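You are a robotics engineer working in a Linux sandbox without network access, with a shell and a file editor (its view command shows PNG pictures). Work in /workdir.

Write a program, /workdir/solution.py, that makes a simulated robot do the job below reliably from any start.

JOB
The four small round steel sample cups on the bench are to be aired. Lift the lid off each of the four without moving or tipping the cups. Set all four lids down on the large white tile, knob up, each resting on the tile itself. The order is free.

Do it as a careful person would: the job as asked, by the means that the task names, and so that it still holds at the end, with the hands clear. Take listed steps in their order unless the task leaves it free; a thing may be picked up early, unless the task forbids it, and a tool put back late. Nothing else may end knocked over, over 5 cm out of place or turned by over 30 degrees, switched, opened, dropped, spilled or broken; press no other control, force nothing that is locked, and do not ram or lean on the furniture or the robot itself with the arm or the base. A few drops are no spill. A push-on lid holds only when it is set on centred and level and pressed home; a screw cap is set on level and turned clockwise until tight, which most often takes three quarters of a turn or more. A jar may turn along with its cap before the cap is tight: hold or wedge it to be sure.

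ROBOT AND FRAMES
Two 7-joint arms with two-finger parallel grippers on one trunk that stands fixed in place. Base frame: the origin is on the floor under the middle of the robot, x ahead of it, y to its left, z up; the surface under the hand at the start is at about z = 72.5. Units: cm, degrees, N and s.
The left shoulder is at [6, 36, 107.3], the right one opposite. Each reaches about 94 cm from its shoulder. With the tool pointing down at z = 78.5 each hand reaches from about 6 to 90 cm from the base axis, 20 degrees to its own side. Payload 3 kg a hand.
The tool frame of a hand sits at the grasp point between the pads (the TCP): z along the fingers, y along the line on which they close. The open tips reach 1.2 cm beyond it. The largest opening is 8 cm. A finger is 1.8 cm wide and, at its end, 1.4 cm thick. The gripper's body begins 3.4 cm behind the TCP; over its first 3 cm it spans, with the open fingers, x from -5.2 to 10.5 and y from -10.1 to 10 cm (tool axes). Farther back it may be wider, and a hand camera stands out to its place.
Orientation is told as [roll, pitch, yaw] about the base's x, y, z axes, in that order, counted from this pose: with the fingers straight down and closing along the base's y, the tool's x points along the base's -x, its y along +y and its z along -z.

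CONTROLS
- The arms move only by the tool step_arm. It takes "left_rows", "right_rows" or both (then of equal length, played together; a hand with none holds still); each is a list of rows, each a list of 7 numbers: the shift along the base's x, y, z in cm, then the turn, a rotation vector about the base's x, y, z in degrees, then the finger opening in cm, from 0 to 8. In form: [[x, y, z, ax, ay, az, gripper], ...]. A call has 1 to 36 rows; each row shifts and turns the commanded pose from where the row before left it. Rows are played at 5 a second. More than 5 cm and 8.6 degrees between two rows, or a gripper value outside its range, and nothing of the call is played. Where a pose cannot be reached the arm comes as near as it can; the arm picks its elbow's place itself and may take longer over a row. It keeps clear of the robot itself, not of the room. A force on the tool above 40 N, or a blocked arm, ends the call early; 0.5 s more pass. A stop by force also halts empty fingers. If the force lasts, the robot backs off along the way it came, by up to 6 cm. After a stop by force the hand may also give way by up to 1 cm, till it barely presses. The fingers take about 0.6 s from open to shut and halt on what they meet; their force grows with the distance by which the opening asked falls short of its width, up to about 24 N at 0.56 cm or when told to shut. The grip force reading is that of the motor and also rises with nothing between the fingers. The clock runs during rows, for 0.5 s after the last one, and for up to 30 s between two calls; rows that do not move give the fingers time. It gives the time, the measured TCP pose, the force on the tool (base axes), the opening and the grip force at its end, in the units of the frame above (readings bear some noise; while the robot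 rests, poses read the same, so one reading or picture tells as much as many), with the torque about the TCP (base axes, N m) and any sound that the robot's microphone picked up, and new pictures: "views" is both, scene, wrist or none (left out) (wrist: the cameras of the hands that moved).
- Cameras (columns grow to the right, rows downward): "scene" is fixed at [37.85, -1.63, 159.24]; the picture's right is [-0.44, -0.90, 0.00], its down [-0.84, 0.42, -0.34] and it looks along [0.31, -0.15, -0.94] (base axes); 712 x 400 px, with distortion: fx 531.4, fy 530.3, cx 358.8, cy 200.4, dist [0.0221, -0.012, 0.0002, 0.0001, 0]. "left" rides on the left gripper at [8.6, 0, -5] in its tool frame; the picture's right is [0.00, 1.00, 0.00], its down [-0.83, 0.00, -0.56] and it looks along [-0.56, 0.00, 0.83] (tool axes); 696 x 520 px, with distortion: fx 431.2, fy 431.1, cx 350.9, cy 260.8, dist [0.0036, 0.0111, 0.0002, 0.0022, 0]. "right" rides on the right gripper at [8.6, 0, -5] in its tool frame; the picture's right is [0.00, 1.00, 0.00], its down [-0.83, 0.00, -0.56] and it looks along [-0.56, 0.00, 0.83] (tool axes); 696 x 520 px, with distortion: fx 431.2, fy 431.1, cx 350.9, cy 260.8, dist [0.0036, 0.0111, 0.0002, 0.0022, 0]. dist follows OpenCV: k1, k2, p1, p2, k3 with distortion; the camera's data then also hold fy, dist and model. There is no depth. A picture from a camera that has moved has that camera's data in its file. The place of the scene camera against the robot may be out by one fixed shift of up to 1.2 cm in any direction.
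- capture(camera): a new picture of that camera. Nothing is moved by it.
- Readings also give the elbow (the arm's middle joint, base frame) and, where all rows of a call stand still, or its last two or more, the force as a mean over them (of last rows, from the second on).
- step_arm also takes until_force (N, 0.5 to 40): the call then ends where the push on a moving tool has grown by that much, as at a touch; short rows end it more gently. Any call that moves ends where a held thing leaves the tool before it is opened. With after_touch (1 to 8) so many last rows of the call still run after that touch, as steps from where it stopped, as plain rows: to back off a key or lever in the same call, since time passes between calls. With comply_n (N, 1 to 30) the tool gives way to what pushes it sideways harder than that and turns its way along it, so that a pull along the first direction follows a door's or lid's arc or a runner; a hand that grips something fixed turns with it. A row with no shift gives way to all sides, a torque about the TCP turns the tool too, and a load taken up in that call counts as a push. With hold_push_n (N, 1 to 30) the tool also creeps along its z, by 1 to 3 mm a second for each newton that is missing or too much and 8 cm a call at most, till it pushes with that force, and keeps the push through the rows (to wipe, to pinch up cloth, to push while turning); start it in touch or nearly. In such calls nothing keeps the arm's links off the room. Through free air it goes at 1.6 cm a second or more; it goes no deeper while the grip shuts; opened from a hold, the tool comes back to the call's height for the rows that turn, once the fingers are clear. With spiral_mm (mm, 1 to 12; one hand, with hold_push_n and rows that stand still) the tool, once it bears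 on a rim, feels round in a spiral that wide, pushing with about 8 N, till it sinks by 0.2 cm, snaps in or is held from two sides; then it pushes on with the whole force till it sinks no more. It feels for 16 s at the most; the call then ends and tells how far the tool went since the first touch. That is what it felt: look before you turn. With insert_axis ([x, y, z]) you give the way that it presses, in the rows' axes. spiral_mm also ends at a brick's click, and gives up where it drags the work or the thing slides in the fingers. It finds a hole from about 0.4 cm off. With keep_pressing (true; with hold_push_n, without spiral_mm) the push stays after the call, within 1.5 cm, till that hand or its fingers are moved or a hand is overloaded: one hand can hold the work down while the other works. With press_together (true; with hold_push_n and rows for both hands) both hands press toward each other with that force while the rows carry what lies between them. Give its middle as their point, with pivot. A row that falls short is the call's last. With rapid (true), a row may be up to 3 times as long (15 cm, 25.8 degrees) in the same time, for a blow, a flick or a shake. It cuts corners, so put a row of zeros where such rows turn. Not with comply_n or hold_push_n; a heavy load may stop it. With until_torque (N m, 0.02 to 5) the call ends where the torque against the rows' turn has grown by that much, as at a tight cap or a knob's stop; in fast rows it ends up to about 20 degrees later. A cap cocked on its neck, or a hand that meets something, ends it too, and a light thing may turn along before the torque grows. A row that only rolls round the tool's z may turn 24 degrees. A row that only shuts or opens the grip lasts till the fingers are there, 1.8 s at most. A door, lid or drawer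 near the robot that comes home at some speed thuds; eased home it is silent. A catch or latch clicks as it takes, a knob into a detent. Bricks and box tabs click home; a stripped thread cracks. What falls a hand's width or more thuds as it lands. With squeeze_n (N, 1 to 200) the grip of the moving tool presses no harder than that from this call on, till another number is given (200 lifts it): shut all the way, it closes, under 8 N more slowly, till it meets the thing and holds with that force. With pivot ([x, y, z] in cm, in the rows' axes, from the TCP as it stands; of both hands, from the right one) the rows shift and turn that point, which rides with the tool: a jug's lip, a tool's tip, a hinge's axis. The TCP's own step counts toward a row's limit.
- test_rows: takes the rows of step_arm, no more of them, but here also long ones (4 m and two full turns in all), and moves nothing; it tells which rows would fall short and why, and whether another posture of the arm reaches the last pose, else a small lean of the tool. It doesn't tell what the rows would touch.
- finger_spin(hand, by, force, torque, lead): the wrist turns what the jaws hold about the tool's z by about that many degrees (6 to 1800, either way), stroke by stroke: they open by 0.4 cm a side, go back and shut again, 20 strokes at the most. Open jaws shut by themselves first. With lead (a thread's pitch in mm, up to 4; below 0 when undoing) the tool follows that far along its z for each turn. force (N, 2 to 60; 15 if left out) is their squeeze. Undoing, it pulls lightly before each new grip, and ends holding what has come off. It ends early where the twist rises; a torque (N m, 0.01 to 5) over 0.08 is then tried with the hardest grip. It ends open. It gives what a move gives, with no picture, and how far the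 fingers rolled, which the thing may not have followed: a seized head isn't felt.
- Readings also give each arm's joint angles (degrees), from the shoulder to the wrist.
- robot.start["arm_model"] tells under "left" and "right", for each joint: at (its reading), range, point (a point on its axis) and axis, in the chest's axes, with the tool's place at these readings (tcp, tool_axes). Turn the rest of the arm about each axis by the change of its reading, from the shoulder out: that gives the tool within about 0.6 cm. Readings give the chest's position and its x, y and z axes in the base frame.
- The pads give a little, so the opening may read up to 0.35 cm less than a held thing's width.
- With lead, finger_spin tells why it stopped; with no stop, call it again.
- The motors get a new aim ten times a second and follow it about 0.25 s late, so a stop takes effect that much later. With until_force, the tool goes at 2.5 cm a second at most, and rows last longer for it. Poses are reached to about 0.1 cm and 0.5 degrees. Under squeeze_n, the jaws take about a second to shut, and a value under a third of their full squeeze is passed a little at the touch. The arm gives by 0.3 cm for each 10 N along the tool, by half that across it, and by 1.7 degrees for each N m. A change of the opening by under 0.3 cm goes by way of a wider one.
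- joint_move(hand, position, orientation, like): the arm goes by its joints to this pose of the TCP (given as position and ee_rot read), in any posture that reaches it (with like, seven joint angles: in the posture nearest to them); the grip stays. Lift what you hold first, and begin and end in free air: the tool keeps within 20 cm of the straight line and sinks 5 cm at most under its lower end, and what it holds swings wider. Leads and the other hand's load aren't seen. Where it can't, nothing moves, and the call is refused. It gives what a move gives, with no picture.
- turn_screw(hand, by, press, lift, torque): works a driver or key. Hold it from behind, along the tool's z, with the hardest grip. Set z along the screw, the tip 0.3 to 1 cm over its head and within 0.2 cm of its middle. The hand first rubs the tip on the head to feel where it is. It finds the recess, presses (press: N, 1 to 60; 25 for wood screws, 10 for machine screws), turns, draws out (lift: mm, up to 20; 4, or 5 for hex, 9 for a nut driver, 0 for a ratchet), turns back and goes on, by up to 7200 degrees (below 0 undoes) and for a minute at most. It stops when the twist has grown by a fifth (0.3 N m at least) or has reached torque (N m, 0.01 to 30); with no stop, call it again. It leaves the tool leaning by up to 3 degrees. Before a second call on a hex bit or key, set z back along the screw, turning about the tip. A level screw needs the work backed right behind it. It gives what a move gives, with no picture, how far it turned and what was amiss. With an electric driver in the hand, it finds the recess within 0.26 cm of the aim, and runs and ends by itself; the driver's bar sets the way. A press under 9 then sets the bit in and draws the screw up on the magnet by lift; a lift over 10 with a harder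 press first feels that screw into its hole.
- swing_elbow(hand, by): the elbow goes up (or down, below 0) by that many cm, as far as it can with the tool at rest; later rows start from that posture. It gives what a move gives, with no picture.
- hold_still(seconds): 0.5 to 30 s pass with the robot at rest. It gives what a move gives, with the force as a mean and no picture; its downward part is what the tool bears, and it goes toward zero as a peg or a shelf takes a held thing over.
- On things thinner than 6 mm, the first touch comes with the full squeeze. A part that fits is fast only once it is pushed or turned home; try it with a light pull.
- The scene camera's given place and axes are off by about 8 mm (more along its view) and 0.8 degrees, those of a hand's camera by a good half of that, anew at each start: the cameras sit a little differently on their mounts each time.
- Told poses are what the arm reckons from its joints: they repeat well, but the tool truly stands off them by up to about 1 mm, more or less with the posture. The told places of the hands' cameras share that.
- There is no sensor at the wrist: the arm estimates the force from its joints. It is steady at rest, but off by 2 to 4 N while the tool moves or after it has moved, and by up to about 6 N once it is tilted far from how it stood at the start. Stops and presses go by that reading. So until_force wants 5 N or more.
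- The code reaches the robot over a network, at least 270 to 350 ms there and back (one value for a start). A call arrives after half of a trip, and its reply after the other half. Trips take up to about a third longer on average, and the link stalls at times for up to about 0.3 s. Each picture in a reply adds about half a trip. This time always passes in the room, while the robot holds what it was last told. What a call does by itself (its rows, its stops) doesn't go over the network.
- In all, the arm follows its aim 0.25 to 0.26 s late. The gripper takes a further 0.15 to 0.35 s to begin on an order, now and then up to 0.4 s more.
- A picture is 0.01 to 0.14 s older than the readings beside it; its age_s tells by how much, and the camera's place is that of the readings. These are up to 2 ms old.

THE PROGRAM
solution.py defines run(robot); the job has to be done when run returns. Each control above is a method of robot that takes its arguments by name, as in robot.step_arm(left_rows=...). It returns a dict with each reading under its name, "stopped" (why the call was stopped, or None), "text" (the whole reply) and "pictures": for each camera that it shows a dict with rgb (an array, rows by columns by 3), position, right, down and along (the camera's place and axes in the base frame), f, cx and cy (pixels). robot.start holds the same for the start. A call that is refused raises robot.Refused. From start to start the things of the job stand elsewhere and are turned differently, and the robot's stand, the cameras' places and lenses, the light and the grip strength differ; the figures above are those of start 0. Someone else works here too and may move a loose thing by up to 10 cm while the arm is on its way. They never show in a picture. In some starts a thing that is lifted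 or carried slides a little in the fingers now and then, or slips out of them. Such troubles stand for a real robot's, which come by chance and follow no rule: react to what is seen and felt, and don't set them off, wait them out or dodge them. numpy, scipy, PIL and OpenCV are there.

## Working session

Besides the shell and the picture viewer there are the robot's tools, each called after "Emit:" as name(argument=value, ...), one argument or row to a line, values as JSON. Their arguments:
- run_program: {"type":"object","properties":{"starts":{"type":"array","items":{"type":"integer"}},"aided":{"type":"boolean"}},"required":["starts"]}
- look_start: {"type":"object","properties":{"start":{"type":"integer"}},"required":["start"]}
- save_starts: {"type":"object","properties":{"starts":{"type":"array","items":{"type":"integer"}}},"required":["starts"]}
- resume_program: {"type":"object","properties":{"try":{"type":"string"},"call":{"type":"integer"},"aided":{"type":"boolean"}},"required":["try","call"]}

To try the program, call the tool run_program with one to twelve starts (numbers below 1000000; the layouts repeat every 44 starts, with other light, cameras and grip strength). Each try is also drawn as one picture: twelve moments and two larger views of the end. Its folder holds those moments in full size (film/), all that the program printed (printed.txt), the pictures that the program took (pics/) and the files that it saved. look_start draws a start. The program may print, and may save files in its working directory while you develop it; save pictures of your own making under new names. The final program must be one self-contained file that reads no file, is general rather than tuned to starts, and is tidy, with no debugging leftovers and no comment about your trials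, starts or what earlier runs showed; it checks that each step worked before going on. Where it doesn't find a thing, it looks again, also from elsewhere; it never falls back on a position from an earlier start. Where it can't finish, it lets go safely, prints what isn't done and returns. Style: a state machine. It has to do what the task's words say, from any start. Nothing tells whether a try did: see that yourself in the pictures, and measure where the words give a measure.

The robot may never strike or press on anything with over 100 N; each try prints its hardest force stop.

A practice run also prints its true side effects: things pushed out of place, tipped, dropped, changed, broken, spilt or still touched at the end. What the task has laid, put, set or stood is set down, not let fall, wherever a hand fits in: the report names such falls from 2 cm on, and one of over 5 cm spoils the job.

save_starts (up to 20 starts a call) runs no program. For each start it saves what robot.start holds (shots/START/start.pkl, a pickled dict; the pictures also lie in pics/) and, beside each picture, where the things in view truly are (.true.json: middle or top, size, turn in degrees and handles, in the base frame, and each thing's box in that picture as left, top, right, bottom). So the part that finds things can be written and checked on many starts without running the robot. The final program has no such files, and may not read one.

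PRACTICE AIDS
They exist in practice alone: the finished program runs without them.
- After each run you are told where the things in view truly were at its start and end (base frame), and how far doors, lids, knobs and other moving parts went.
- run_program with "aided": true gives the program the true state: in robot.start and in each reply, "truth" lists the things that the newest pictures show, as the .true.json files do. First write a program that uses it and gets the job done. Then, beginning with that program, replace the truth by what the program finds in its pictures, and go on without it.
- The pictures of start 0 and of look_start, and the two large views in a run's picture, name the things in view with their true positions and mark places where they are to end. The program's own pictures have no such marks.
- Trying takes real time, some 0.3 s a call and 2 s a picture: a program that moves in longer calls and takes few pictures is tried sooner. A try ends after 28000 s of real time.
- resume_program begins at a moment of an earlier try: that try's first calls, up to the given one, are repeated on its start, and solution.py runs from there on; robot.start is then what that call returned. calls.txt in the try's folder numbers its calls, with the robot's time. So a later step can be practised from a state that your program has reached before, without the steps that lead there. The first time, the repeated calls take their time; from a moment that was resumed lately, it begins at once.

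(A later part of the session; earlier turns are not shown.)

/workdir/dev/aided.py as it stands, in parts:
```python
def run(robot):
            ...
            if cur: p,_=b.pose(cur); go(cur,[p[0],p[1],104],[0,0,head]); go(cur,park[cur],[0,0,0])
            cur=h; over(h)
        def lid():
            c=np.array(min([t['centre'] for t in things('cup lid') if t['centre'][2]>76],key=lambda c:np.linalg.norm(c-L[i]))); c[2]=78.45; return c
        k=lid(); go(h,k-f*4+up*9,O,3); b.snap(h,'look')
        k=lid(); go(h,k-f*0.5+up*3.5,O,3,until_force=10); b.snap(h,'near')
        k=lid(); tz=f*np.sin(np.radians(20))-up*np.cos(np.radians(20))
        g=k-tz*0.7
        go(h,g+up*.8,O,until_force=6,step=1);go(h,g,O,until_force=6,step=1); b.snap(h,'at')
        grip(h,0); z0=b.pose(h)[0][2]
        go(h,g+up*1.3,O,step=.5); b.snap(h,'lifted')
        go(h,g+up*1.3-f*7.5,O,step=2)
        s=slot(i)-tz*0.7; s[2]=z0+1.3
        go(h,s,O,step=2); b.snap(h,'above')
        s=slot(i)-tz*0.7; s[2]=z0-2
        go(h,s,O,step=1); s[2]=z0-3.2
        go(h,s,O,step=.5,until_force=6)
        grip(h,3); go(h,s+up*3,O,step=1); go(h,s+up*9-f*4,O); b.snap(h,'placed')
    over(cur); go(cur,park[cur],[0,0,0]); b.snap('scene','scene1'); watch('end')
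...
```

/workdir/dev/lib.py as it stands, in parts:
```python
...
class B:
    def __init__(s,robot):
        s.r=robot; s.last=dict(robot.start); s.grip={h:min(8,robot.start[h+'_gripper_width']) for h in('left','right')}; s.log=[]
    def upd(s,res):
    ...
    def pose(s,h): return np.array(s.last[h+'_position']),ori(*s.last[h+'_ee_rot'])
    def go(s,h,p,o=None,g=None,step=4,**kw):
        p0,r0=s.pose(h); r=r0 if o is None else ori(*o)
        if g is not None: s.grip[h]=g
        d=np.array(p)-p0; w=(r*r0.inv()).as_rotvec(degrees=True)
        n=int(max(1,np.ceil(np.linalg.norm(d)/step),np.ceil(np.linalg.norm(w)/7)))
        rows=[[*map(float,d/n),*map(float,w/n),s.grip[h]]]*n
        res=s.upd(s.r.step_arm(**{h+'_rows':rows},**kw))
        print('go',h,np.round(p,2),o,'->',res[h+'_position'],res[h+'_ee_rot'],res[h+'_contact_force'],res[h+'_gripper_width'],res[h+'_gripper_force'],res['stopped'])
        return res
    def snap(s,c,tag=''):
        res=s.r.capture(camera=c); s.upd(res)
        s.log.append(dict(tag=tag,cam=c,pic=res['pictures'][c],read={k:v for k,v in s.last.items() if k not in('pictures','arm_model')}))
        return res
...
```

View /workdir/dev/m1.png

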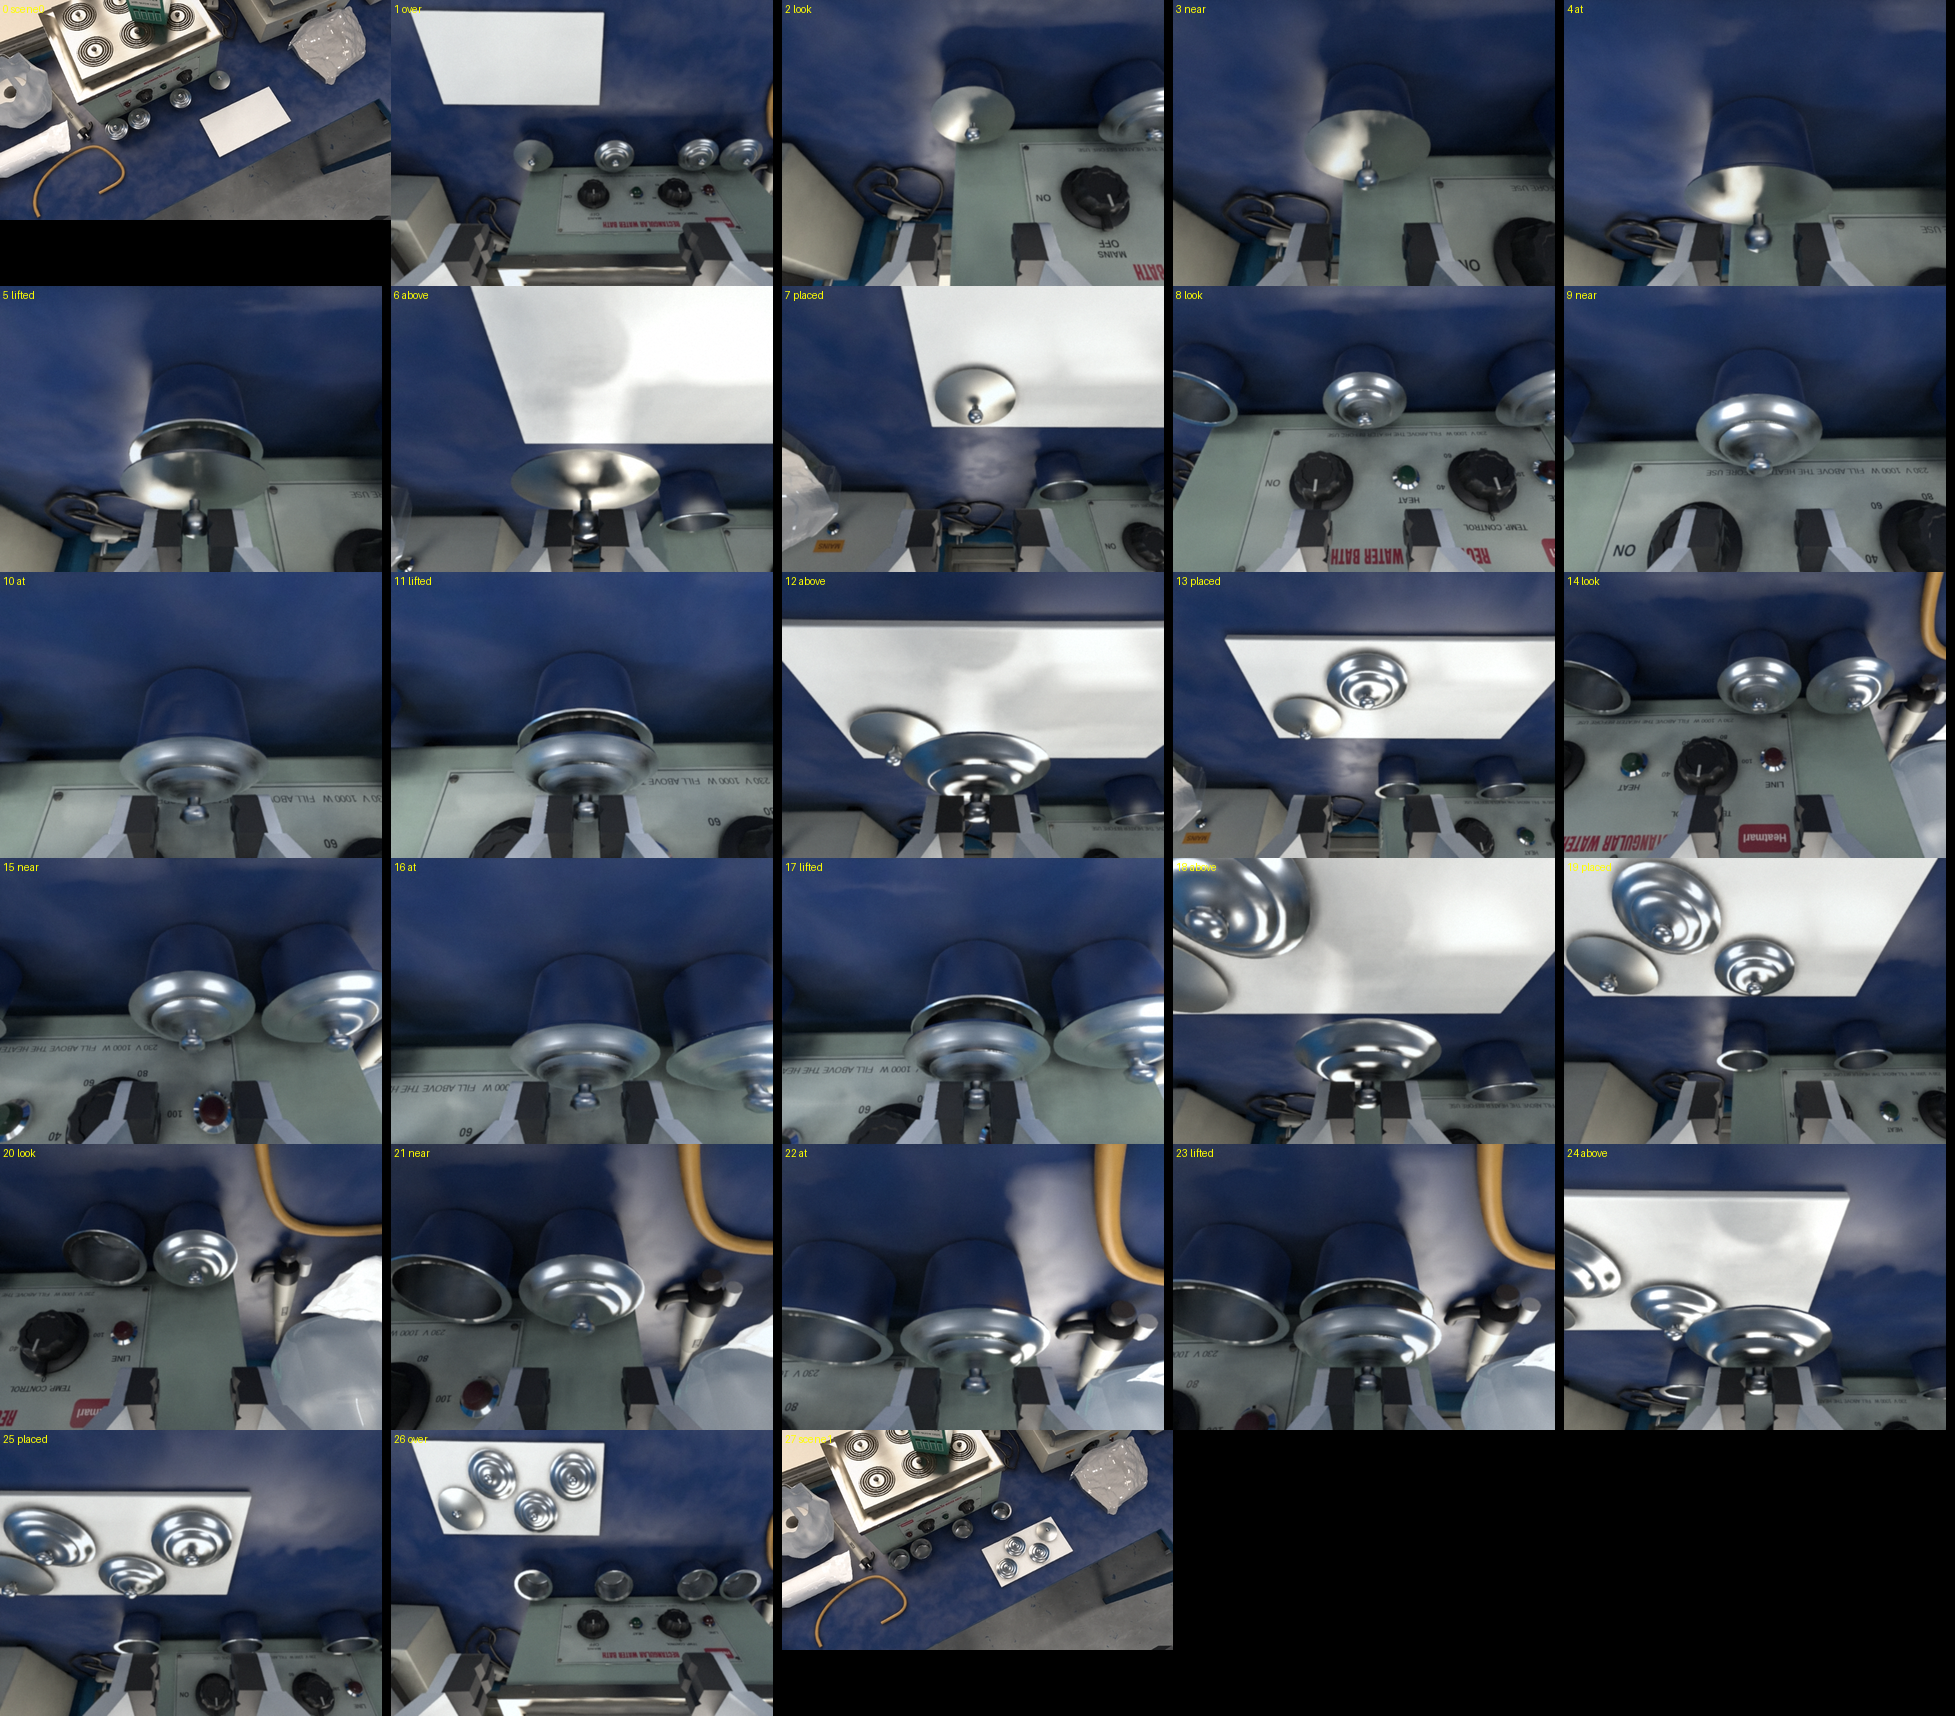

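```bash
cd /workdir; python - <<'E'
s=open('dev/lib.py').read()
s=s.replace("s.log=[]","s.log=[]; s.cmd={}")
s=s.replace("p0,r0=s.pose(h); r=r0","p0,r0=s.cmd.get(h) or s.pose(h); r=r0")
s=s.replace("        print('go',h,np.round(p,2),o,'->',","        s.cmd[h]=None if res['stopped'] else (np.array(p,float),r)\n        print('go',h,np.round(p,2),'err',np.round(np.array(res[h+'_position'])-p,2),'->',")
open('dev/lib.py','w').write(s)
s=open('dev/aided.py').read()
s=s.replace("; b.snap(h,'at')","").replace("; b.snap(h,'lifted')","").replace("tz*0.7","tz*0.8")
open('dev/aided.py','w').write(s)
E
cat dev/lib.py dev/aided.py > solution.py
```

```text
(no output)
```

Emit:
run_program(
  starts=[1,3,5,7,11,15,17,22,28,34,40,42],
  aided=true,
)

```text
start 1: the program ran to its end; ended at 125 s after 79 calls; force stops 0; side effects: none; picture: runs/006_start1/film.png
truly, at the start (base frame, cm): domed cup lid middle [65.8, 7.8, 77.6], turned -90.0 degrees; large white tile middle [52.5, -25.3, 72.8], turned -95.0 degrees; domed cup lid middle [65.9, 0.8, 77.6], turned -67.0 degrees; domed cup lid middle [66.4, -12.9, 77.6], turned -21.0 degrees; flat cup lid middle [66.5, -26.3, 77.6], turned 25.0 degrees; pipette plunger middle [67.8, 16.5, 73.8], slid to -0.0 (shut 0.0, open 1.2); amber rubber tube middle [59.8, 22.1, 72.9]; steel sample cup middle [65.8, 7.8, 74.6], turned -90.0 degrees; pipette middle [79.6, 18.8, 73.3], turned 15.0 degrees; bagged buffer salt bottle middle [70.3, 32.2, 75.8], turned -88.0 degrees; narrow steel ring middle [79.8, 3.2, 95.0], turned -89.0 degrees; wide steel ring middle [79.8, 3.2, 95.0], turned -89.0 degrees; knobbed hole cap middle [79.8, 3.2, 95.6], turned -89.0 degrees; steel sample cup middle [65.9, 0.8,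 74.6], turned -67.0 degrees; bath temperature dial middle [69.5, -3.5, 81.3], turned to 0.0 degrees (shut 0.0, open 260.0); white carrier bag middle [86.8, 28.8, 81.4]
truly, at the end (base frame, cm): domed cup lid middle [50.9, -16.6, 74.3], turned -90.0 degrees; large white tile middle [52.5, -25.3, 72.8], turned -95.0 degrees; domed cup lid middle [55.3, -22.7, 74.3], turned -67.0 degrees; domed cup lid middle [49.7, -27.9, 74.3], turned -22.0 degrees; flat cup lid middle [54.3, -33.8, 74.3], turned 25.0 degrees
truly, parts that move: pipette plunger slides from 0 (shut) to 12 (open) mm: -0 at the start, -0 to -0 on the way, -0 at the end; bath temperature dial turns from 0 (shut) to 260 (open) degrees: 0 at the start, 0 to 0 on the way, 0 at the end; bath mains switch turns from 0 (shut) to 90 (open) degrees: 0 at the start, 0 to 0 on the way, 0 at the end; vial box lid turns from 0 (shut) to 160 (open) degrees: -0 at the start, -0 to -0 on the way, -0 at the end
93, -22.83, 79.16] [-0.1, -20.0, 1.3] [0.3, -0.1, -1.2] 3.02 0.0 None
go right [ 50.96 -22.82  85.12] err [-0.   -0.05  0.07] -> [50.96, -22.87, 85.19] [0.1, -20.1, 1.2] [1.2, 0.0, -0.7] 3.02 0.0 None
go right [61.8   7.72 87.45] err [-0.11 -0.03  0.05] -> [61.69, 7.69, 87.5] [-0.2, -19.8, 1.3] [-1.9, -1.3, 1.0] 3.02 0.1 None
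go right [65.3   7.79 81.95] err [-0.07 -0.1   0.05] -> [65.23, 7.69, 82.0] [0.0, -20.0, 1.3] [-0.9, -1.0, -1.1] 3.02 0.1 None
go right [65.53  7.79 80.  ] err [-0.07 -0.07  0.08] -> [65.46, 7.72, 80.08] [0.0, -20.0, 1.3] [0.0, -0.8, 0.3] 3.02 0.1 None
go right [65.53  7.79 79.2 ] err [-0.06 -0.04  0.16] -> [65.47, 7.75, 79.36] [0.0, -20.0, 1.3] [-1.1, -0.3, -0.1] 3.02 0.0 None
grip [65.46, 7.73, 79.31] 1.09 34.5 [2.1, 0.4, 1.8]
   TRUTH grip 103.2 [('domed cup li', (65.9, 7.8, 77.6), -90.0, 1), ('steel sample', (65.8, 7.8, 74.6), -90.0, 1)]
go right [65.53  7.79 80.5 ] err [-0.04 -0.12  0.06] -> [65.49, 7.67, 80.56] [-0.1, -20.0, 1.3] [-0.4, -0.6, -0.3] 1.07 35.2 None
   TRUTH  104.6 [('domed cup li', (65.9, 7.7, 78.9), -90.0, 1)]
go right [58.03  7.64 80.5 ] err [-0.01 -0.11  0.08] -> [58.02, 7.53, 80.58] [0.0, -20.0, 1.3] [0.2, -0.9, 0.1] 1.07 34.7 None
   TRUTH  106.3 [('domed cup li', (58.4, 7.6, 78.9), -90.0, 1)]
go right [ 50.47 -16.72  80.61] err [-0.01  0.03  0.11] -> [50.46, -16.69, 80.72] [0.0, -20.0, 1.3] [0.9, -1.2, -0.6] 1.07 35.4 None
   TRUTH  109.8 [('domed cup li', (50.9, -16.6, 79.0), -90.0, 1)]
go right [ 50.47 -16.72  77.31] err [-0.04 -0.03  0.13] -> [50.43, -16.75, 77.44] [-0.1, -20.0, 1.3] [0.9, -0.9, -1.1] 1.07 35.3 None
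   TRUTH  112.0 [('domed cup li', (50.8, -16.7, 75.7), -90.0, 1)]
go right [ 50.47 -16.72  76.11] err [-0.05 -0.03  0.13] -> [50.42, -16.75, 76.24] [-0.1, -20.0, 1.3] [-0.3, 0.2, 0.3] 1.07 34.9 None
   TRUTH  113.4 [('domed cup li', (50.8, -16.7, 74.6), -90.0, 1)]
grip [50.41, -16.75, 76.25] 2.96 0.1 [-0.6, -0.4, 0.8]
   TRUTH grip 115.0 [('domed cup li', (50.9, -16.6, 74.3), -90.0, 0)]
go right [ 50.47 -16.72  79.11] err [-0.04 -0.04  0.14] -> [50.43, -16.76, 79.25] [-0.1, -20.0, 1.3] [0.4, -3.0, 1.4] 2.96 0.1 None
go right [ 46.47 -16.8   85.11] err [-0.02 -0.03  0.1 ] -> [46.45, -16.83, 85.21] [0.1, -20.0, 1.3] [-0.2, -0.2, -0.1] 2.96 0.0 None
go right [ 51.33 -16.64 103.  ] err [-0.07 -0.05  0.16] -> [51.26, -16.69, 103.16] [0.0, 0.0, 1.1] [0.5, -0.9, -1.2] 8.01 0.1 None
go right [ 30 -52 104] err [-0.14  0.01  0.1 ] -> [29.86, -51.99, 104.1] [0.0, 0.1, 0.0] [1.3, -0.7, 1.1] 8.01 0.1 None

start 3: the program ran to its end; ended at 141 s after 83 calls; force stops 0; side effects: none; picture: runs/006_start3/film.png
truly, at the start (base frame, cm): domed cup lid middle [75.8, 7.8, 77.6], turned -90.0 degrees; large white tile middle [60.6, -17.0, 72.8], turned 75.0 degrees; domed cup lid middle [75.9, 0.8, 77.6], turned -67.0 degrees; domed cup lid middle [76.4, -12.9, 77.6], turned -21.0 degrees; flat cup lid middle [76.5, -26.3, 77.6], turned 25.0 degrees; amber rubber tube middle [69.8, 22.1, 72.9]; steel sample cup middle [75.8, 7.8, 74.6], turned -90.0 degrees; pipette plunger middle [77.8, 16.5, 73.8], slid to -0.0 (shut 0.0, open 1.2); knobbed hole cap middle [89.8, 3.2, 95.6], turned -89.0 degrees; wide steel ring middle [89.8, 3.2, 95.0], turned -89.0 degrees; narrow steel ring middle [89.8, 3.2, 95.0], turned -89.0 degrees; bath temperature dial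 middle [79.5, -3.5, 81.3], turned to 0.0 degrees (shut 0.0, open 260.0); steel sample cup middle [75.9, 0.8, 74.6], turned -67.0 degrees; pipette middle [89.6, 18.8, 73.3], turned 15.0 degrees; bagged buffer salt bottle middle [80.3, 32.2, 75.8], turned -88.0 degrees; knobbed hole cap middle [90.0, -8.2, 95.6], turned -89.0 degrees
truly, at the end (base frame, cm): domed cup lid middle [60.5, -8.1, 74.3], turned -91.0 degrees; large white tile middle [60.6, -17.0, 72.8], turned 75.0 degrees; domed cup lid middle [63.8, -14.7, 74.3], turned -67.0 degrees; domed cup lid middle [57.6, -19.0, 74.3], turned -21.0 degrees; flat cup lid middle [60.9, -25.6, 74.3], turned 24.0 degrees
truly, parts that move: pipette plunger slides from 0 (shut) to 12 (open) mm: -0 at the start, -0 to -0 on the way, -0 at the end; bath temperature dial turns from 0 (shut) to 260 (open) degrees: 0 at the start, 0 to 0 on the way, 0 at the end; bath mains switch turns from 0 (shut) to 90 (open) degrees: 0 at the start, 0 to 0 on the way, 0 at the end
 [0.4, -0.4, 1.2] 1.09 29.9 None
   TRUTH  119.6 [('domed cup li', (75.8, 7.9, 78.7), -91.0, 0)]
go left [68.03  7.64 80.5 ] err [ 0.11  0.18 -0.05] -> [68.14, 7.82, 80.45] [-0.1, -20.0, 1.2] [-1.0, 1.6, 0.9] 1.09 30.5 None
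   TRUTH  121.3 [('domed cup li', (68.4, 7.8, 78.8), -91.0, 0)]
go left [60.09 -8.24 80.53] err [ 0.13  0.08 -0.16] -> [60.22, -8.16, 80.37] [0.0, -20.0, 1.2] [-1.4, -0.2, 1.5] 1.09 30.1 None
   TRUTH  124.0 [('domed cup li', (60.5, -8.2, 78.7), -91.0, 0)]
go left [60.09 -8.24 77.23] err [ 0.11  0.14 -0.07] -> [60.2, -8.1, 77.16] [-0.1, -20.0, 1.2] [-0.7, 0.9, 0.4] 1.09 30.1 None
   TRUTH  126.3 [('domed cup li', (60.5, -8.1, 75.5), -91.0, 0)]
go left [60.09 -8.24 76.03] err [0.1  0.15 0.01] -> [60.19, -8.09, 76.04] [-0.1, -19.9, 1.2] [-1.1, 1.1, 2.1] 1.09 30.2 stopped in row 3 (left hand): the force on the tool changed by as much as was asked; the commanded pose now lies on the row's line, as far along as the tool got
   TRUTH  128.1 [('domed cup li', (60.5, -8.1, 74.3), -91.0, 0)]
time_s: 128.1
left_position: [60.19, -8.09, 76.04]
left_ee_rot: [-0.1, -19.9, 1.2]
left_contact_force: [-1.1, 1.1, 2.1]
left_ft_torque: [-0.16, 0.22, 0.02]
left_gripper_width: 1.09
left_gripper_force: 30.2
left_joint angles: [42.2, 48.4, -3.5, 98.7, -31.0, 20.5, 69.4]
left_elbow: [27.9, 16.79, 122.1]
right_position: [29.93, -51.92, 103.9]
right_ee_rot: [-0.2, 0.1, 0.0]
right_contact_force: [0.5, 0.0, 0.5]
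right_ft_torque: [0.07, -0.09, -0.02]
right_gripper_width: 3.04
right_gripper_force: 0.1
right_joint angles: [0.8, -56.2, -32.9, 163.4, -28.9, 70.5, -8.6]
right_elbow: [-16.28, -40.79, 130.7]
left joints allow a turn about the tool's z of: [300.0, -100.0]
chest position: [0.01, -0.0, 107.31]
chest axes: [[1.0, 0.0, 0.0], [0.0, 1.0, 0.0], [0.0, 0.0, 1.0]]
stopped in row 3 (left hand): the force on the tool changed by as much as was asked; the commanded pose now lies on the row's line, as far along as the tool got
grip [60.19, -8.09, 76.03] 2.96 0.0 [-0.9, 1.1, 1.9]
go left [60.09 -8.24 79.03] err [-0.01 -0.06  0.04] -> [60.08, -8.3, 79.07] [-0.1, -19.9, 1.2] [0.2, 0.8, 1.4] 2.96 0.0 None
go left [56.09 -8.33 85.03] err [ 0.   -0.   -0.06] -> [56.09, -8.33, 84.97] [-0.2, -20.0, 1.2] [-0.6, 1.0, 1.2] 2.96 0.1 None
go left [ 60.38 -12.49 103.  ] err [-0.05 -0.   -0.05] -> [60.33, -12.49, 102.95] [0.1, -0.1, 1.2] [-0.3, -1.4, 0.1] 8.0 0.1 None
go left [ 30  52 104] err [-0.07 -0.1   0.04] -> [29.93, 51.9, 104.04] [-0.1, -0.2, -0.2] [-0.3, 0.5, 0.8] 8.0 0.1 None

start 5: the program ran to its end; ended at 133 s after 83 calls; force stops 0; side effects: none; picture: runs/006_start5/film.png
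truly, at the start (base frame, cm): domed cup lid middle [65.8, 22.8, 77.6], turned -90.0 degrees; large white tile middle [50.4, 4.4, 72.8], turned 71.0 degrees; domed cup lid middle [65.9, 15.8, 77.6], turned -67.0 degrees; domed cup lid middle [66.4, 2.1, 77.6], turned -21.0 degrees; flat cup lid middle [66.5, -11.3, 77.6], turned 25.0 degrees; knobbed hole cap middle [79.8, 18.2, 95.6], turned -89.0 degrees; wide steel ring middle [79.8, 18.2, 95.0], turned -89.0 degrees; narrow steel ring middle [79.8, 18.2, 95.0], turned -89.0 degrees; bath temperature dial middle [69.5, 11.5, 81.3], turned to 0.0 degrees (shut 0.0, open 260.0); steel sample cup middle [65.8, 22.8, 74.6], turned -90.0 degrees; pipette plunger middle [67.8, 31.5, 73.8], slid to -0.0 (shut 0.0, open 1.2); wide steel ring middle [80.0, 6.8, 95.0], turned -89.0 degrees; narrow steel ring middle [80.0, 6.8, 95.0], turned -89.0 degrees; bath mains switch middle [69.9, -1.4, 81.3], turned to 0.0 degrees (shut 0.0, open 90.0); steel sample cup middle [66.5, -11.3, 74.6], turned 25.0 degrees; wide steel ring middle [80.2, -4.5, 95.0], turned -89.0 degrees
truly, at the end (base frame, cm): domed cup lid middle [50.8, 13.1, 74.3], turned -90.0 degrees; large white tile middle [50.4, 4.4, 72.8], turned 71.0 degrees; domed cup lid middle [53.7, 6.3, 74.3], turned -67.0 degrees; domed cup lid middle [47.2, 2.6, 74.3], turned -21.0 degrees; flat cup lid middle [50.1, -4.3, 74.3], turned 25.0 degrees; black vial cap middle [56.0, 61.7, 77.0], turned -50.0 degrees; glass sample vial middle [56.0, 61.7, 75.0], turned -50.0 degrees; black vial cap middle [57.1, 65.9, 77.0], turned -90.0 degrees; napkin pack middle [61.9, -52.7, 77.6], turned -80.0 degrees
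truly, parts that move: bath temperature dial turns from 0 (shut) to 260 (open) degrees: 0 at the start, 0 to 0 on the way, 0 at the end; pipette plunger slides from 0 (shut) to 12 (open) mm: -0 at the start, -0 to -0 on the way, -0 at the end; bath mains switch turns from 0 (shut) to 90 (open) degrees: 0 at the start, 0 to 0 on the way, 0 at the end
53.7, 6.3, 74.3), -67.0, 0)]
go left [53.4   6.23 79.08] err [-0.02  0.01 -0.03] -> [53.38, 6.24, 79.05] [0.0, -20.1, 1.1] [-0.7, -0.2, -0.8] 3.01 0.1 None
go left [49.4   6.15 85.08] err [-0.02  0.02  0.02] -> [49.38, 6.17, 85.1] [-0.1, -20.2, 1.1] [-0.4, 0.8, 0.6] 3.01 0.1 None
go left [61.8  22.72 87.45] err [0.01 0.01 0.  ] -> [61.81, 22.73, 87.45] [-0.2, -20.0, 1.1] [-0.2, 0.2, 0.0] 3.01 0.0 None
go left [65.3  22.79 81.95] err [-0.03  0.05  0.01] -> [65.27, 22.84, 81.96] [-0.1, -20.1, 1.2] [0.3, 1.0, -0.7] 3.01 0.0 None
go left [65.53 22.79 80.  ] err [-0.01 -0.04  0.03] -> [65.52, 22.75, 80.03] [-0.1, -20.1, 1.1] [-0.2, 1.0, -0.2] 3.01 0.0 None
go left [65.53 22.79 79.2 ] err [-0.01  0.04  0.02] -> [65.52, 22.83, 79.22] [-0.1, -20.0, 1.2] [-0.6, -0.1, -0.2] 3.01 0.0 None
grip [65.52, 22.81, 79.24] 1.08 36.4 [-1.0, 0.7, -0.2]
   TRUTH grip 111.0 [('domed cup li', (65.8, 22.9, 77.6), -90.0, 0)]
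go left [65.53 22.79 80.5 ] err [-0.03 -0.    0.04] -> [65.5, 22.79, 80.54] [-0.1, -20.1, 1.1] [-0.4, 0.4, -0.9] 1.08 36.0 None
   TRUTH  112.5 [('domed cup li', (65.8, 22.8, 78.9), -90.0, 0)]
go left [58.03 22.64 80.5 ] err [ 0.01  0.06 -0.  ] -> [58.04, 22.7, 80.5] [-0.1, -20.1, 1.2] [0.3, 0.5, -0.7] 1.08 36.1 None
   TRUTH  114.2 [('domed cup li', (58.3, 22.7, 78.8), -90.0, 0)]
go left [50.5  13.15 80.54] err [-0.06 -0.01  0.05] -> [50.44, 13.14, 80.59] [0.0, -20.1, 1.2] [-0.5, 0.5, -0.5] 1.08 35.9 None
   TRUTH  116.5 [('domed cup li', (50.7, 13.2, 78.9), -90.0, 0)]
go left [50.5  13.15 77.24] err [-0.01 -0.01  0.08] -> [50.49, 13.14, 77.32] [-0.1, -20.1, 1.1] [0.6, -0.4, -1.3] 1.08 36.2 None
   TRUTH  118.8 [('domed cup li', (50.8, 13.2, 75.6), -90.0, 0)]
go left [50.5  13.15 76.04] err [ 0.   -0.03  0.1 ] -> [50.5, 13.12, 76.14] [0.0, -20.1, 1.1] [-1.0, -0.4, -0.5] 1.08 35.9 None
   TRUTH  120.3 [('domed cup li', (50.8, 13.1, 74.5), -90.0, 0)]
grip [50.5, 13.12, 76.14] 2.97 0.1 [-1.1, -0.1, -0.1]
   TRUTH grip 121.9 [('domed cup li', (50.8, 13.1, 74.3), -90.0, 0)]
go left [50.5  13.15 79.04] err [ 0.   -0.01  0.08] -> [50.5, 13.14, 79.12] [0.0, -20.1, 1.1] [-0.5, 0.0, -0.3] 2.97 0.1 None
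go left [46.5  13.07 85.04] err [ 0.   -0.05  0.05] -> [46.5, 13.02, 85.09] [-0.1, -20.2, 1.1] [-0.8, 0.8, -1.1] 2.97 0.0 None
go left [ 50.28   5.71 103.  ] err [-0.05 -0.05  0.12] -> [50.23, 5.66, 103.12] [0.1, 0.2, 1.0] [0.7, 0.5, -0.1] 8.01 0.0 None
go left [ 30  52 104] err [ 0.03 -0.07  0.11] -> [30.03, 51.93, 104.11] [0.1, 0.1, 0.3] [-0.2, 0.7, -0.7] 8.01 0.0 None

start 7: the program ran to its end; ended at 124 s after 79 calls; force stops 0; side effects: none; picture: runs/006_start7/film.png
truly, at the start (base frame, cm): domed cup lid middle [50.8, 17.8, 77.6], turned -90.0 degrees; large white tile middle [35.6, -2.0, 72.8], turned 90.0 degrees; domed cup lid middle [50.9, 10.8, 77.6], turned -67.0 degrees; domed cup lid middle [51.4, -2.9, 77.6], turned -21.0 degrees; flat cup lid middle [51.5, -16.3, 77.6], turned 25.0 degrees; knobbed hole cap middle [65.2, -9.5, 95.6], turned -89.0 degrees; wide steel ring middle [65.2, -9.5, 95.0], turned -89.0 degrees; narrow steel ring middle [65.2, -9.5, 95.0], turned -89.0 degrees; knobbed hole cap middle [64.8, 13.2, 95.6], turned -89.0 degrees; wide steel ring middle [64.8, 13.2, 95.0], turned -89.0 degrees; narrow steel ring middle [64.8, 13.2, 95.0], turned -89.0 degrees; bath temperature dial middle [54.5, 6.5, 81.3], turned to 0.0 degrees (shut 0.0, open 260.0); steel sample cup middle [50.8, 17.8, 74.6], turned -90.0 degrees; green vial box middle [70.7, -4.9, 100.8], turned -124.0 degrees; steel sample cup middle [50.9, 10.8, 74.6], turned -67.0 degrees; vial box lid middle [70.7, -4.9, 106.8], turned to -0.0 degrees (shut 0.0, open 160.0)
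truly, at the end (base frame, cm): domed cup lid middle [33.2, 6.3, 74.3], turned -98.0 degrees; large white tile middle [35.6, -2.0, 72.8], turned 90.0 degrees; domed cup lid middle [38.2, 0.8, 74.3], turned -66.0 degrees; domed cup lid middle [33.2, -4.8, 74.3], turned -21.0 degrees; flat cup lid middle [38.1, -10.2, 74.3], turned 24.0 degrees; black vial cap middle [41.0, 56.7, 77.0], turned -50.0 degrees; black vial cap middle [42.1, 60.9, 77.0], turned -90.0 degrees; glass sample vial middle [41.0, 56.7, 75.0], turned -50.0 degrees; napkin pack middle [46.9, -57.7, 77.6], turned -81.0 degrees; hot plate dial middle [57.2, -52.7, 78.8], turned to 0.0 degrees (shut 0.0, open 270.0); bagged buffer salt bottle middle [55.3, 42.2, 75.8], turned -88.0 degrees; amber rubber tube middle [34.1, 75.7, 72.9]; amber rubber tube middle [44.8, 32.1, 72.9]; lab beaker middle [40.0, -85.0, 77.2], turned -70.0 degrees
truly, parts that move: bath temperature dial turns from 0 (shut) to 260 (open) degrees: 0 at the start, 0 to 0 on the way, 0 at the end; vial box lid turns from 0 (shut) to 160 (open) degrees: -0 at the start, -0 to -0 on the way, -0 at the end; bath mains switch turns from 0 (shut) to 90 (open) degrees: 0 at the start, 0 to 0 on the way, 0 at the end; hot plate dial turns from 0 (shut) to 270 (open) degrees: 0 at the start, 0 to 0 on the way, 0 at the end; pipette plunger slides from 0 (shut) to 12 (open) mm: -0 at the start, -0 to -0 on the way, -0 at the end
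(38.2, 0.8, 74.3), -66.0, 0)]
go right [37.83  0.79 79.04] err [-0.01 -0.09  0.05] -> [37.82, 0.7, 79.09] [0.2, -20.0, 1.2] [-1.1, -0.6, -1.5] 2.98 0.0 None
go right [33.83  0.71 85.04] err [-0.02 -0.05 -0.01] -> [33.81, 0.66, 85.03] [0.3, -20.0, 1.1] [0.7, 0.1, -0.3] 2.98 0.1 None
go right [46.8  17.72 87.45] err [-0.05 -0.02  0.01] -> [46.75, 17.7, 87.46] [0.1, -19.9, 1.2] [-0.3, -0.3, -1.9] 2.98 0.1 None
go right [50.3  17.79 81.95] err [-0.04 -0.05 -0.03] -> [50.26, 17.74, 81.92] [0.2, -20.0, 1.2] [-0.7, 1.6, 0.4] 2.98 0.0 None
go right [50.53 17.79 80.  ] err [-0.03 -0.01 -0.01] -> [50.5, 17.78, 79.99] [0.2, -20.0, 1.2] [1.0, -0.3, 0.4] 2.98 0.0 None
go right [50.53 17.79 79.2 ] err [-0.05 -0.07 -0.04] -> [50.48, 17.72, 79.16] [0.2, -20.0, 1.2] [-1.9, -1.3, 1.6] 2.98 0.0 None
grip [50.46, 17.72, 79.24] 1.05 42.5 [-1.0, 0.6, 3.1]
   TRUTH grip 102.0 [('domed cup li', (50.9, 17.7, 77.6), -90.0, 0)]
go right [50.53 17.79 80.5 ] err [-0.06 -0.05 -0.03] -> [50.47, 17.74, 80.47] [0.2, -20.0, 1.2] [-0.4, 0.6, -1.9] 1.05 43.1 None
   TRUTH  103.5 [('domed cup li', (50.9, 17.7, 78.8), -90.0, 0)]
go right [43.03 17.64 80.5 ] err [-0.02 -0.03 -0.  ] -> [43.01, 17.61, 80.5] [0.2, -20.0, 1.2] [0.1, 1.6, 0.0] 1.05 42.6 None
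   TRUTH  105.2 [('domed cup li', (43.4, 17.6, 78.8), -90.0, 0)]
go right [32.83  6.39 80.54] err [-0.05 -0.07 -0.03] -> [32.78, 6.32, 80.51] [0.1, -19.7, 1.1] [0.4, 0.3, -1.6] 1.05 43.0 None
   TRUTH  107.7 [('domed cup li', (33.2, 6.3, 78.8), -91.0, 1)]
go right [32.83  6.39 77.24] err [-0.11 -0.08  0.02] -> [32.72, 6.31, 77.26] [0.1, -19.7, 1.2] [1.0, -0.5, -0.2] 1.05 43.3 None
   TRUTH  110.0 [('domed cup li', (33.1, 6.3, 75.6), -94.0, 1)]
go right [32.83  6.39 76.04] err [-0.03 -0.08  0.02] -> [32.8, 6.31, 76.06] [0.1, -19.7, 1.1] [-0.5, 1.1, 1.0] 1.05 43.3 None
   TRUTH  111.5 [('domed cup li', (33.2, 6.3, 74.4), -98.0, 1)]
grip [32.81, 6.3, 76.06] 3.04 0.0 [0.4, -0.2, 0.1]
   TRUTH grip 113.0 [('domed cup li', (33.2, 6.3, 74.3), -98.0, 0)]
go right [32.83  6.39 79.04] err [-0.03 -0.14  0.03] -> [32.8, 6.25, 79.07] [0.1, -19.7, 1.1] [-1.0, 0.1, -1.8] 3.04 0.0 None
go right [28.83  6.31 85.04] err [-0.03 -0.06 -0.02] -> [28.8, 6.25, 85.02] [0.3, -19.6, 1.1] [1.9, 0.1, -1.1] 3.04 0.1 None
go right [3.538e+01 1.000e-02 1.030e+02] err [-0.13 -0.12  0.01] -> [35.25, -0.11, 103.01] [0.0, 0.1, 1.0] [0.6, 1.2, -0.4] 8.0 0.0 None
go right [ 30 -52 104] err [-0.05 -0.21 -0.08] -> [29.95, -52.21, 103.92] [0.1, 0.0, 0.0] [1.0, 1.4, -0.3] 8.0 0.1 None

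start 11: the program ran to its end; ended at 136 s after 83 calls; force stops 0; side effects: none; picture: runs/006_start11/film.png
truly, at the start (base frame, cm): domed cup lid middle [75.8, 7.8, 77.6], turned -90.0 degrees; large white tile middle [59.6, -24.4, 72.8], turned 63.0 degrees; domed cup lid middle [75.9, 0.8, 77.6], turned -67.0 degrees; domed cup lid middle [76.4, -12.9, 77.6], turned -21.0 degrees; flat cup lid middle [76.5, -26.3, 77.6], turned 25.0 degrees; amber rubber tube middle [59.1, 65.7, 72.9]; black vial cap middle [67.1, 50.9, 77.0], turned -90.0 degrees; black vial cap middle [66.0, 46.7, 77.0], turned -50.0 degrees; glass sample vial middle [67.1, 50.9, 75.0], turned -90.0 degrees; glass sample vial middle [66.0, 46.7, 75.0], turned -50.0 degrees; bath mains switch middle [79.9, -16.4, 81.3], turned to 0.0 degrees (shut 0.0, open 90.0); steel sample cup middle [76.5, -26.3, 74.6], turned 25.0 degrees; steel sample cup middle [76.4, -12.9, 74.6], turned -21.0 degrees; bath temperature dial middle [79.5, -3.5, 81.3], turned to 0.0 degrees (shut 0.0, open 260.0)
truly, at the end (base frame, cm): domed cup lid middle [61.1, -15.8, 74.3], turned -90.0 degrees; large white tile middle [59.6, -24.4, 72.8], turned 63.0 degrees; domed cup lid middle [63.0, -23.1, 74.3], turned -67.0 degrees; domed cup lid middle [56.1, -25.9, 74.3], turned -21.0 degrees; flat cup lid middle [58.1, -33.2, 74.3], turned 25.0 degrees; amber rubber tube middle [59.1, 65.7, 72.9]
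truly, parts that move: bath mains switch turns from 0 (shut) to 90 (open) degrees: 0 at the start, 0 to 0 on the way, 0 at the end; bath temperature dial turns from 0 (shut) to 260 (open) degrees: 0 at the start, 0 to 0 on the way, 0 at the end; hot plate dial turns from 0 (shut) to 270 (open) degrees: 0 at the start, 0 to 0 on the way, 0 at the end; pipette plunger slides from 0 (shut) to 12 (open) mm: -0 at the start, -0 to -0 on the way, -0 at the end
-0.06  0.08] -> [58.73, -23.17, 104.08] [-0.1, 0.0, 1.1] [0.0, 1.7, -1.3] 3.04 0.0 None
go right [ 30 -52 104] err [-0.09  0.01  0.07] -> [29.91, -51.99, 104.07] [0.3, -0.4, 0.0] [-0.6, 1.3, -1.1] 3.04 0.0 None
go left [ 59.88 -16.19 103.  ] err [-0.04  0.01  0.06] -> [59.84, -16.18, 103.06] [0.1, 0.0, 1.1] [-0.4, 1.1, 2.2] 8.0 0.0 None
go left [71.8   7.72 87.45] err [-0.12 -0.03  0.09] -> [71.68, 7.69, 87.54] [-0.1, -20.0, 1.1] [-4.0, 2.3, 2.7] 3.0 0.0 None
go left [75.3   7.79 81.95] err [-0.15  0.    0.04] -> [75.15, 7.79, 81.99] [0.0, -19.9, 1.1] [-3.3, 1.6, 2.1] 3.0 0.1 None
go left [75.53  7.79 80.  ] err [-0.11  0.02  0.07] -> [75.42, 7.81, 80.07] [0.0, -20.0, 1.1] [-2.7, 1.9, 1.8] 3.0 0.1 None
go left [75.53  7.79 79.2 ] err [-0.05  0.02  0.03] -> [75.48, 7.81, 79.23] [0.0, -20.0, 1.1] [-2.5, 1.8, 0.5] 3.0 0.0 None
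grip [75.47, 7.81, 79.21] 1.09 23.9 [-2.5, 1.1, 0.6]
go left [75.53  7.79 80.5 ] err [-0.1   0.01  0.04] -> [75.43, 7.8, 80.54] [0.0, -19.9, 1.1] [-3.1, 2.6, 0.0] 1.09 23.6 None
   TRUTH  114.2 [('domed cup li', (75.8, 7.8, 78.9), -90.0, 0)]
go left [68.03  7.64 80.5 ] err [-0.06  0.05  0.01] -> [67.97, 7.69, 80.51] [-0.1, -20.1, 1.3] [-3.2, 0.5, 1.4] 1.09 24.0 None
   TRUTH  115.9 [('domed cup li', (68.3, 7.7, 78.9), -90.0, 0)]
go left [ 60.91 -15.79  80.51] err [-0.15  0.01  0.05] -> [60.76, -15.78, 80.56] [-0.1, -20.1, 1.3] [-2.3, 2.2, 0.8] 1.09 23.6 None
   TRUTH  119.4 [('domed cup li', (61.1, -15.8, 78.9), -90.0, 0)]
go left [ 60.91 -15.79  77.21] err [-0.15  0.02  0.05] -> [60.76, -15.77, 77.26] [-0.1, -20.1, 1.3] [-3.2, 3.6, 1.6] 1.09 24.0 None
   TRUTH  121.6 [('domed cup li', (61.1, -15.8, 75.6), -90.0, 0)]
go left [ 60.91 -15.79  76.01] err [-0.14  0.03  0.1 ] -> [60.77, -15.76, 76.11] [-0.1, -20.1, 1.3] [-1.8, 2.7, 1.3] 1.09 24.0 None
   TRUTH  123.0 [('domed cup li', (61.1, -15.8, 74.5), -90.0, 0)]
grip [60.78, -15.77, 76.12] 2.99 0.0 [-1.6, 3.0, 1.9]
   TRUTH grip 124.5 [('domed cup li', (61.1, -15.8, 74.3), -90.0, 0)]
go left [ 60.91 -15.79  79.01] err [-0.11  0.1   0.01] -> [60.8, -15.69, 79.02] [-0.1, -20.1, 1.3] [-3.3, 2.6, 0.2] 2.99 0.0 None
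go left [ 56.91 -15.87  85.01] err [-0.13  0.06  0.08] -> [56.78, -15.81, 85.09] [-0.1, -20.1, 1.2] [-4.1, 2.0, 1.4] 2.99 0.1 None
go left [ 59.88 -16.19 103.  ] err [-0.17  0.04  0.06] -> [59.71, -16.15, 103.06] [-0.1, -0.1, 1.0] [-1.1, 0.9, -0.4] 8.0 0.0 None
go left [ 30  52 104] err [-0.17  0.05 -0.04] -> [29.83, 52.05, 103.96] [-0.1, -0.1, 0.3] [-0.4, 2.7, -0.2] 8.0 0.0 None

start 15: the program ran to its end; ended at 131 s after 83 calls; force stops 0; side effects: none; picture: runs/006_start15/film.png
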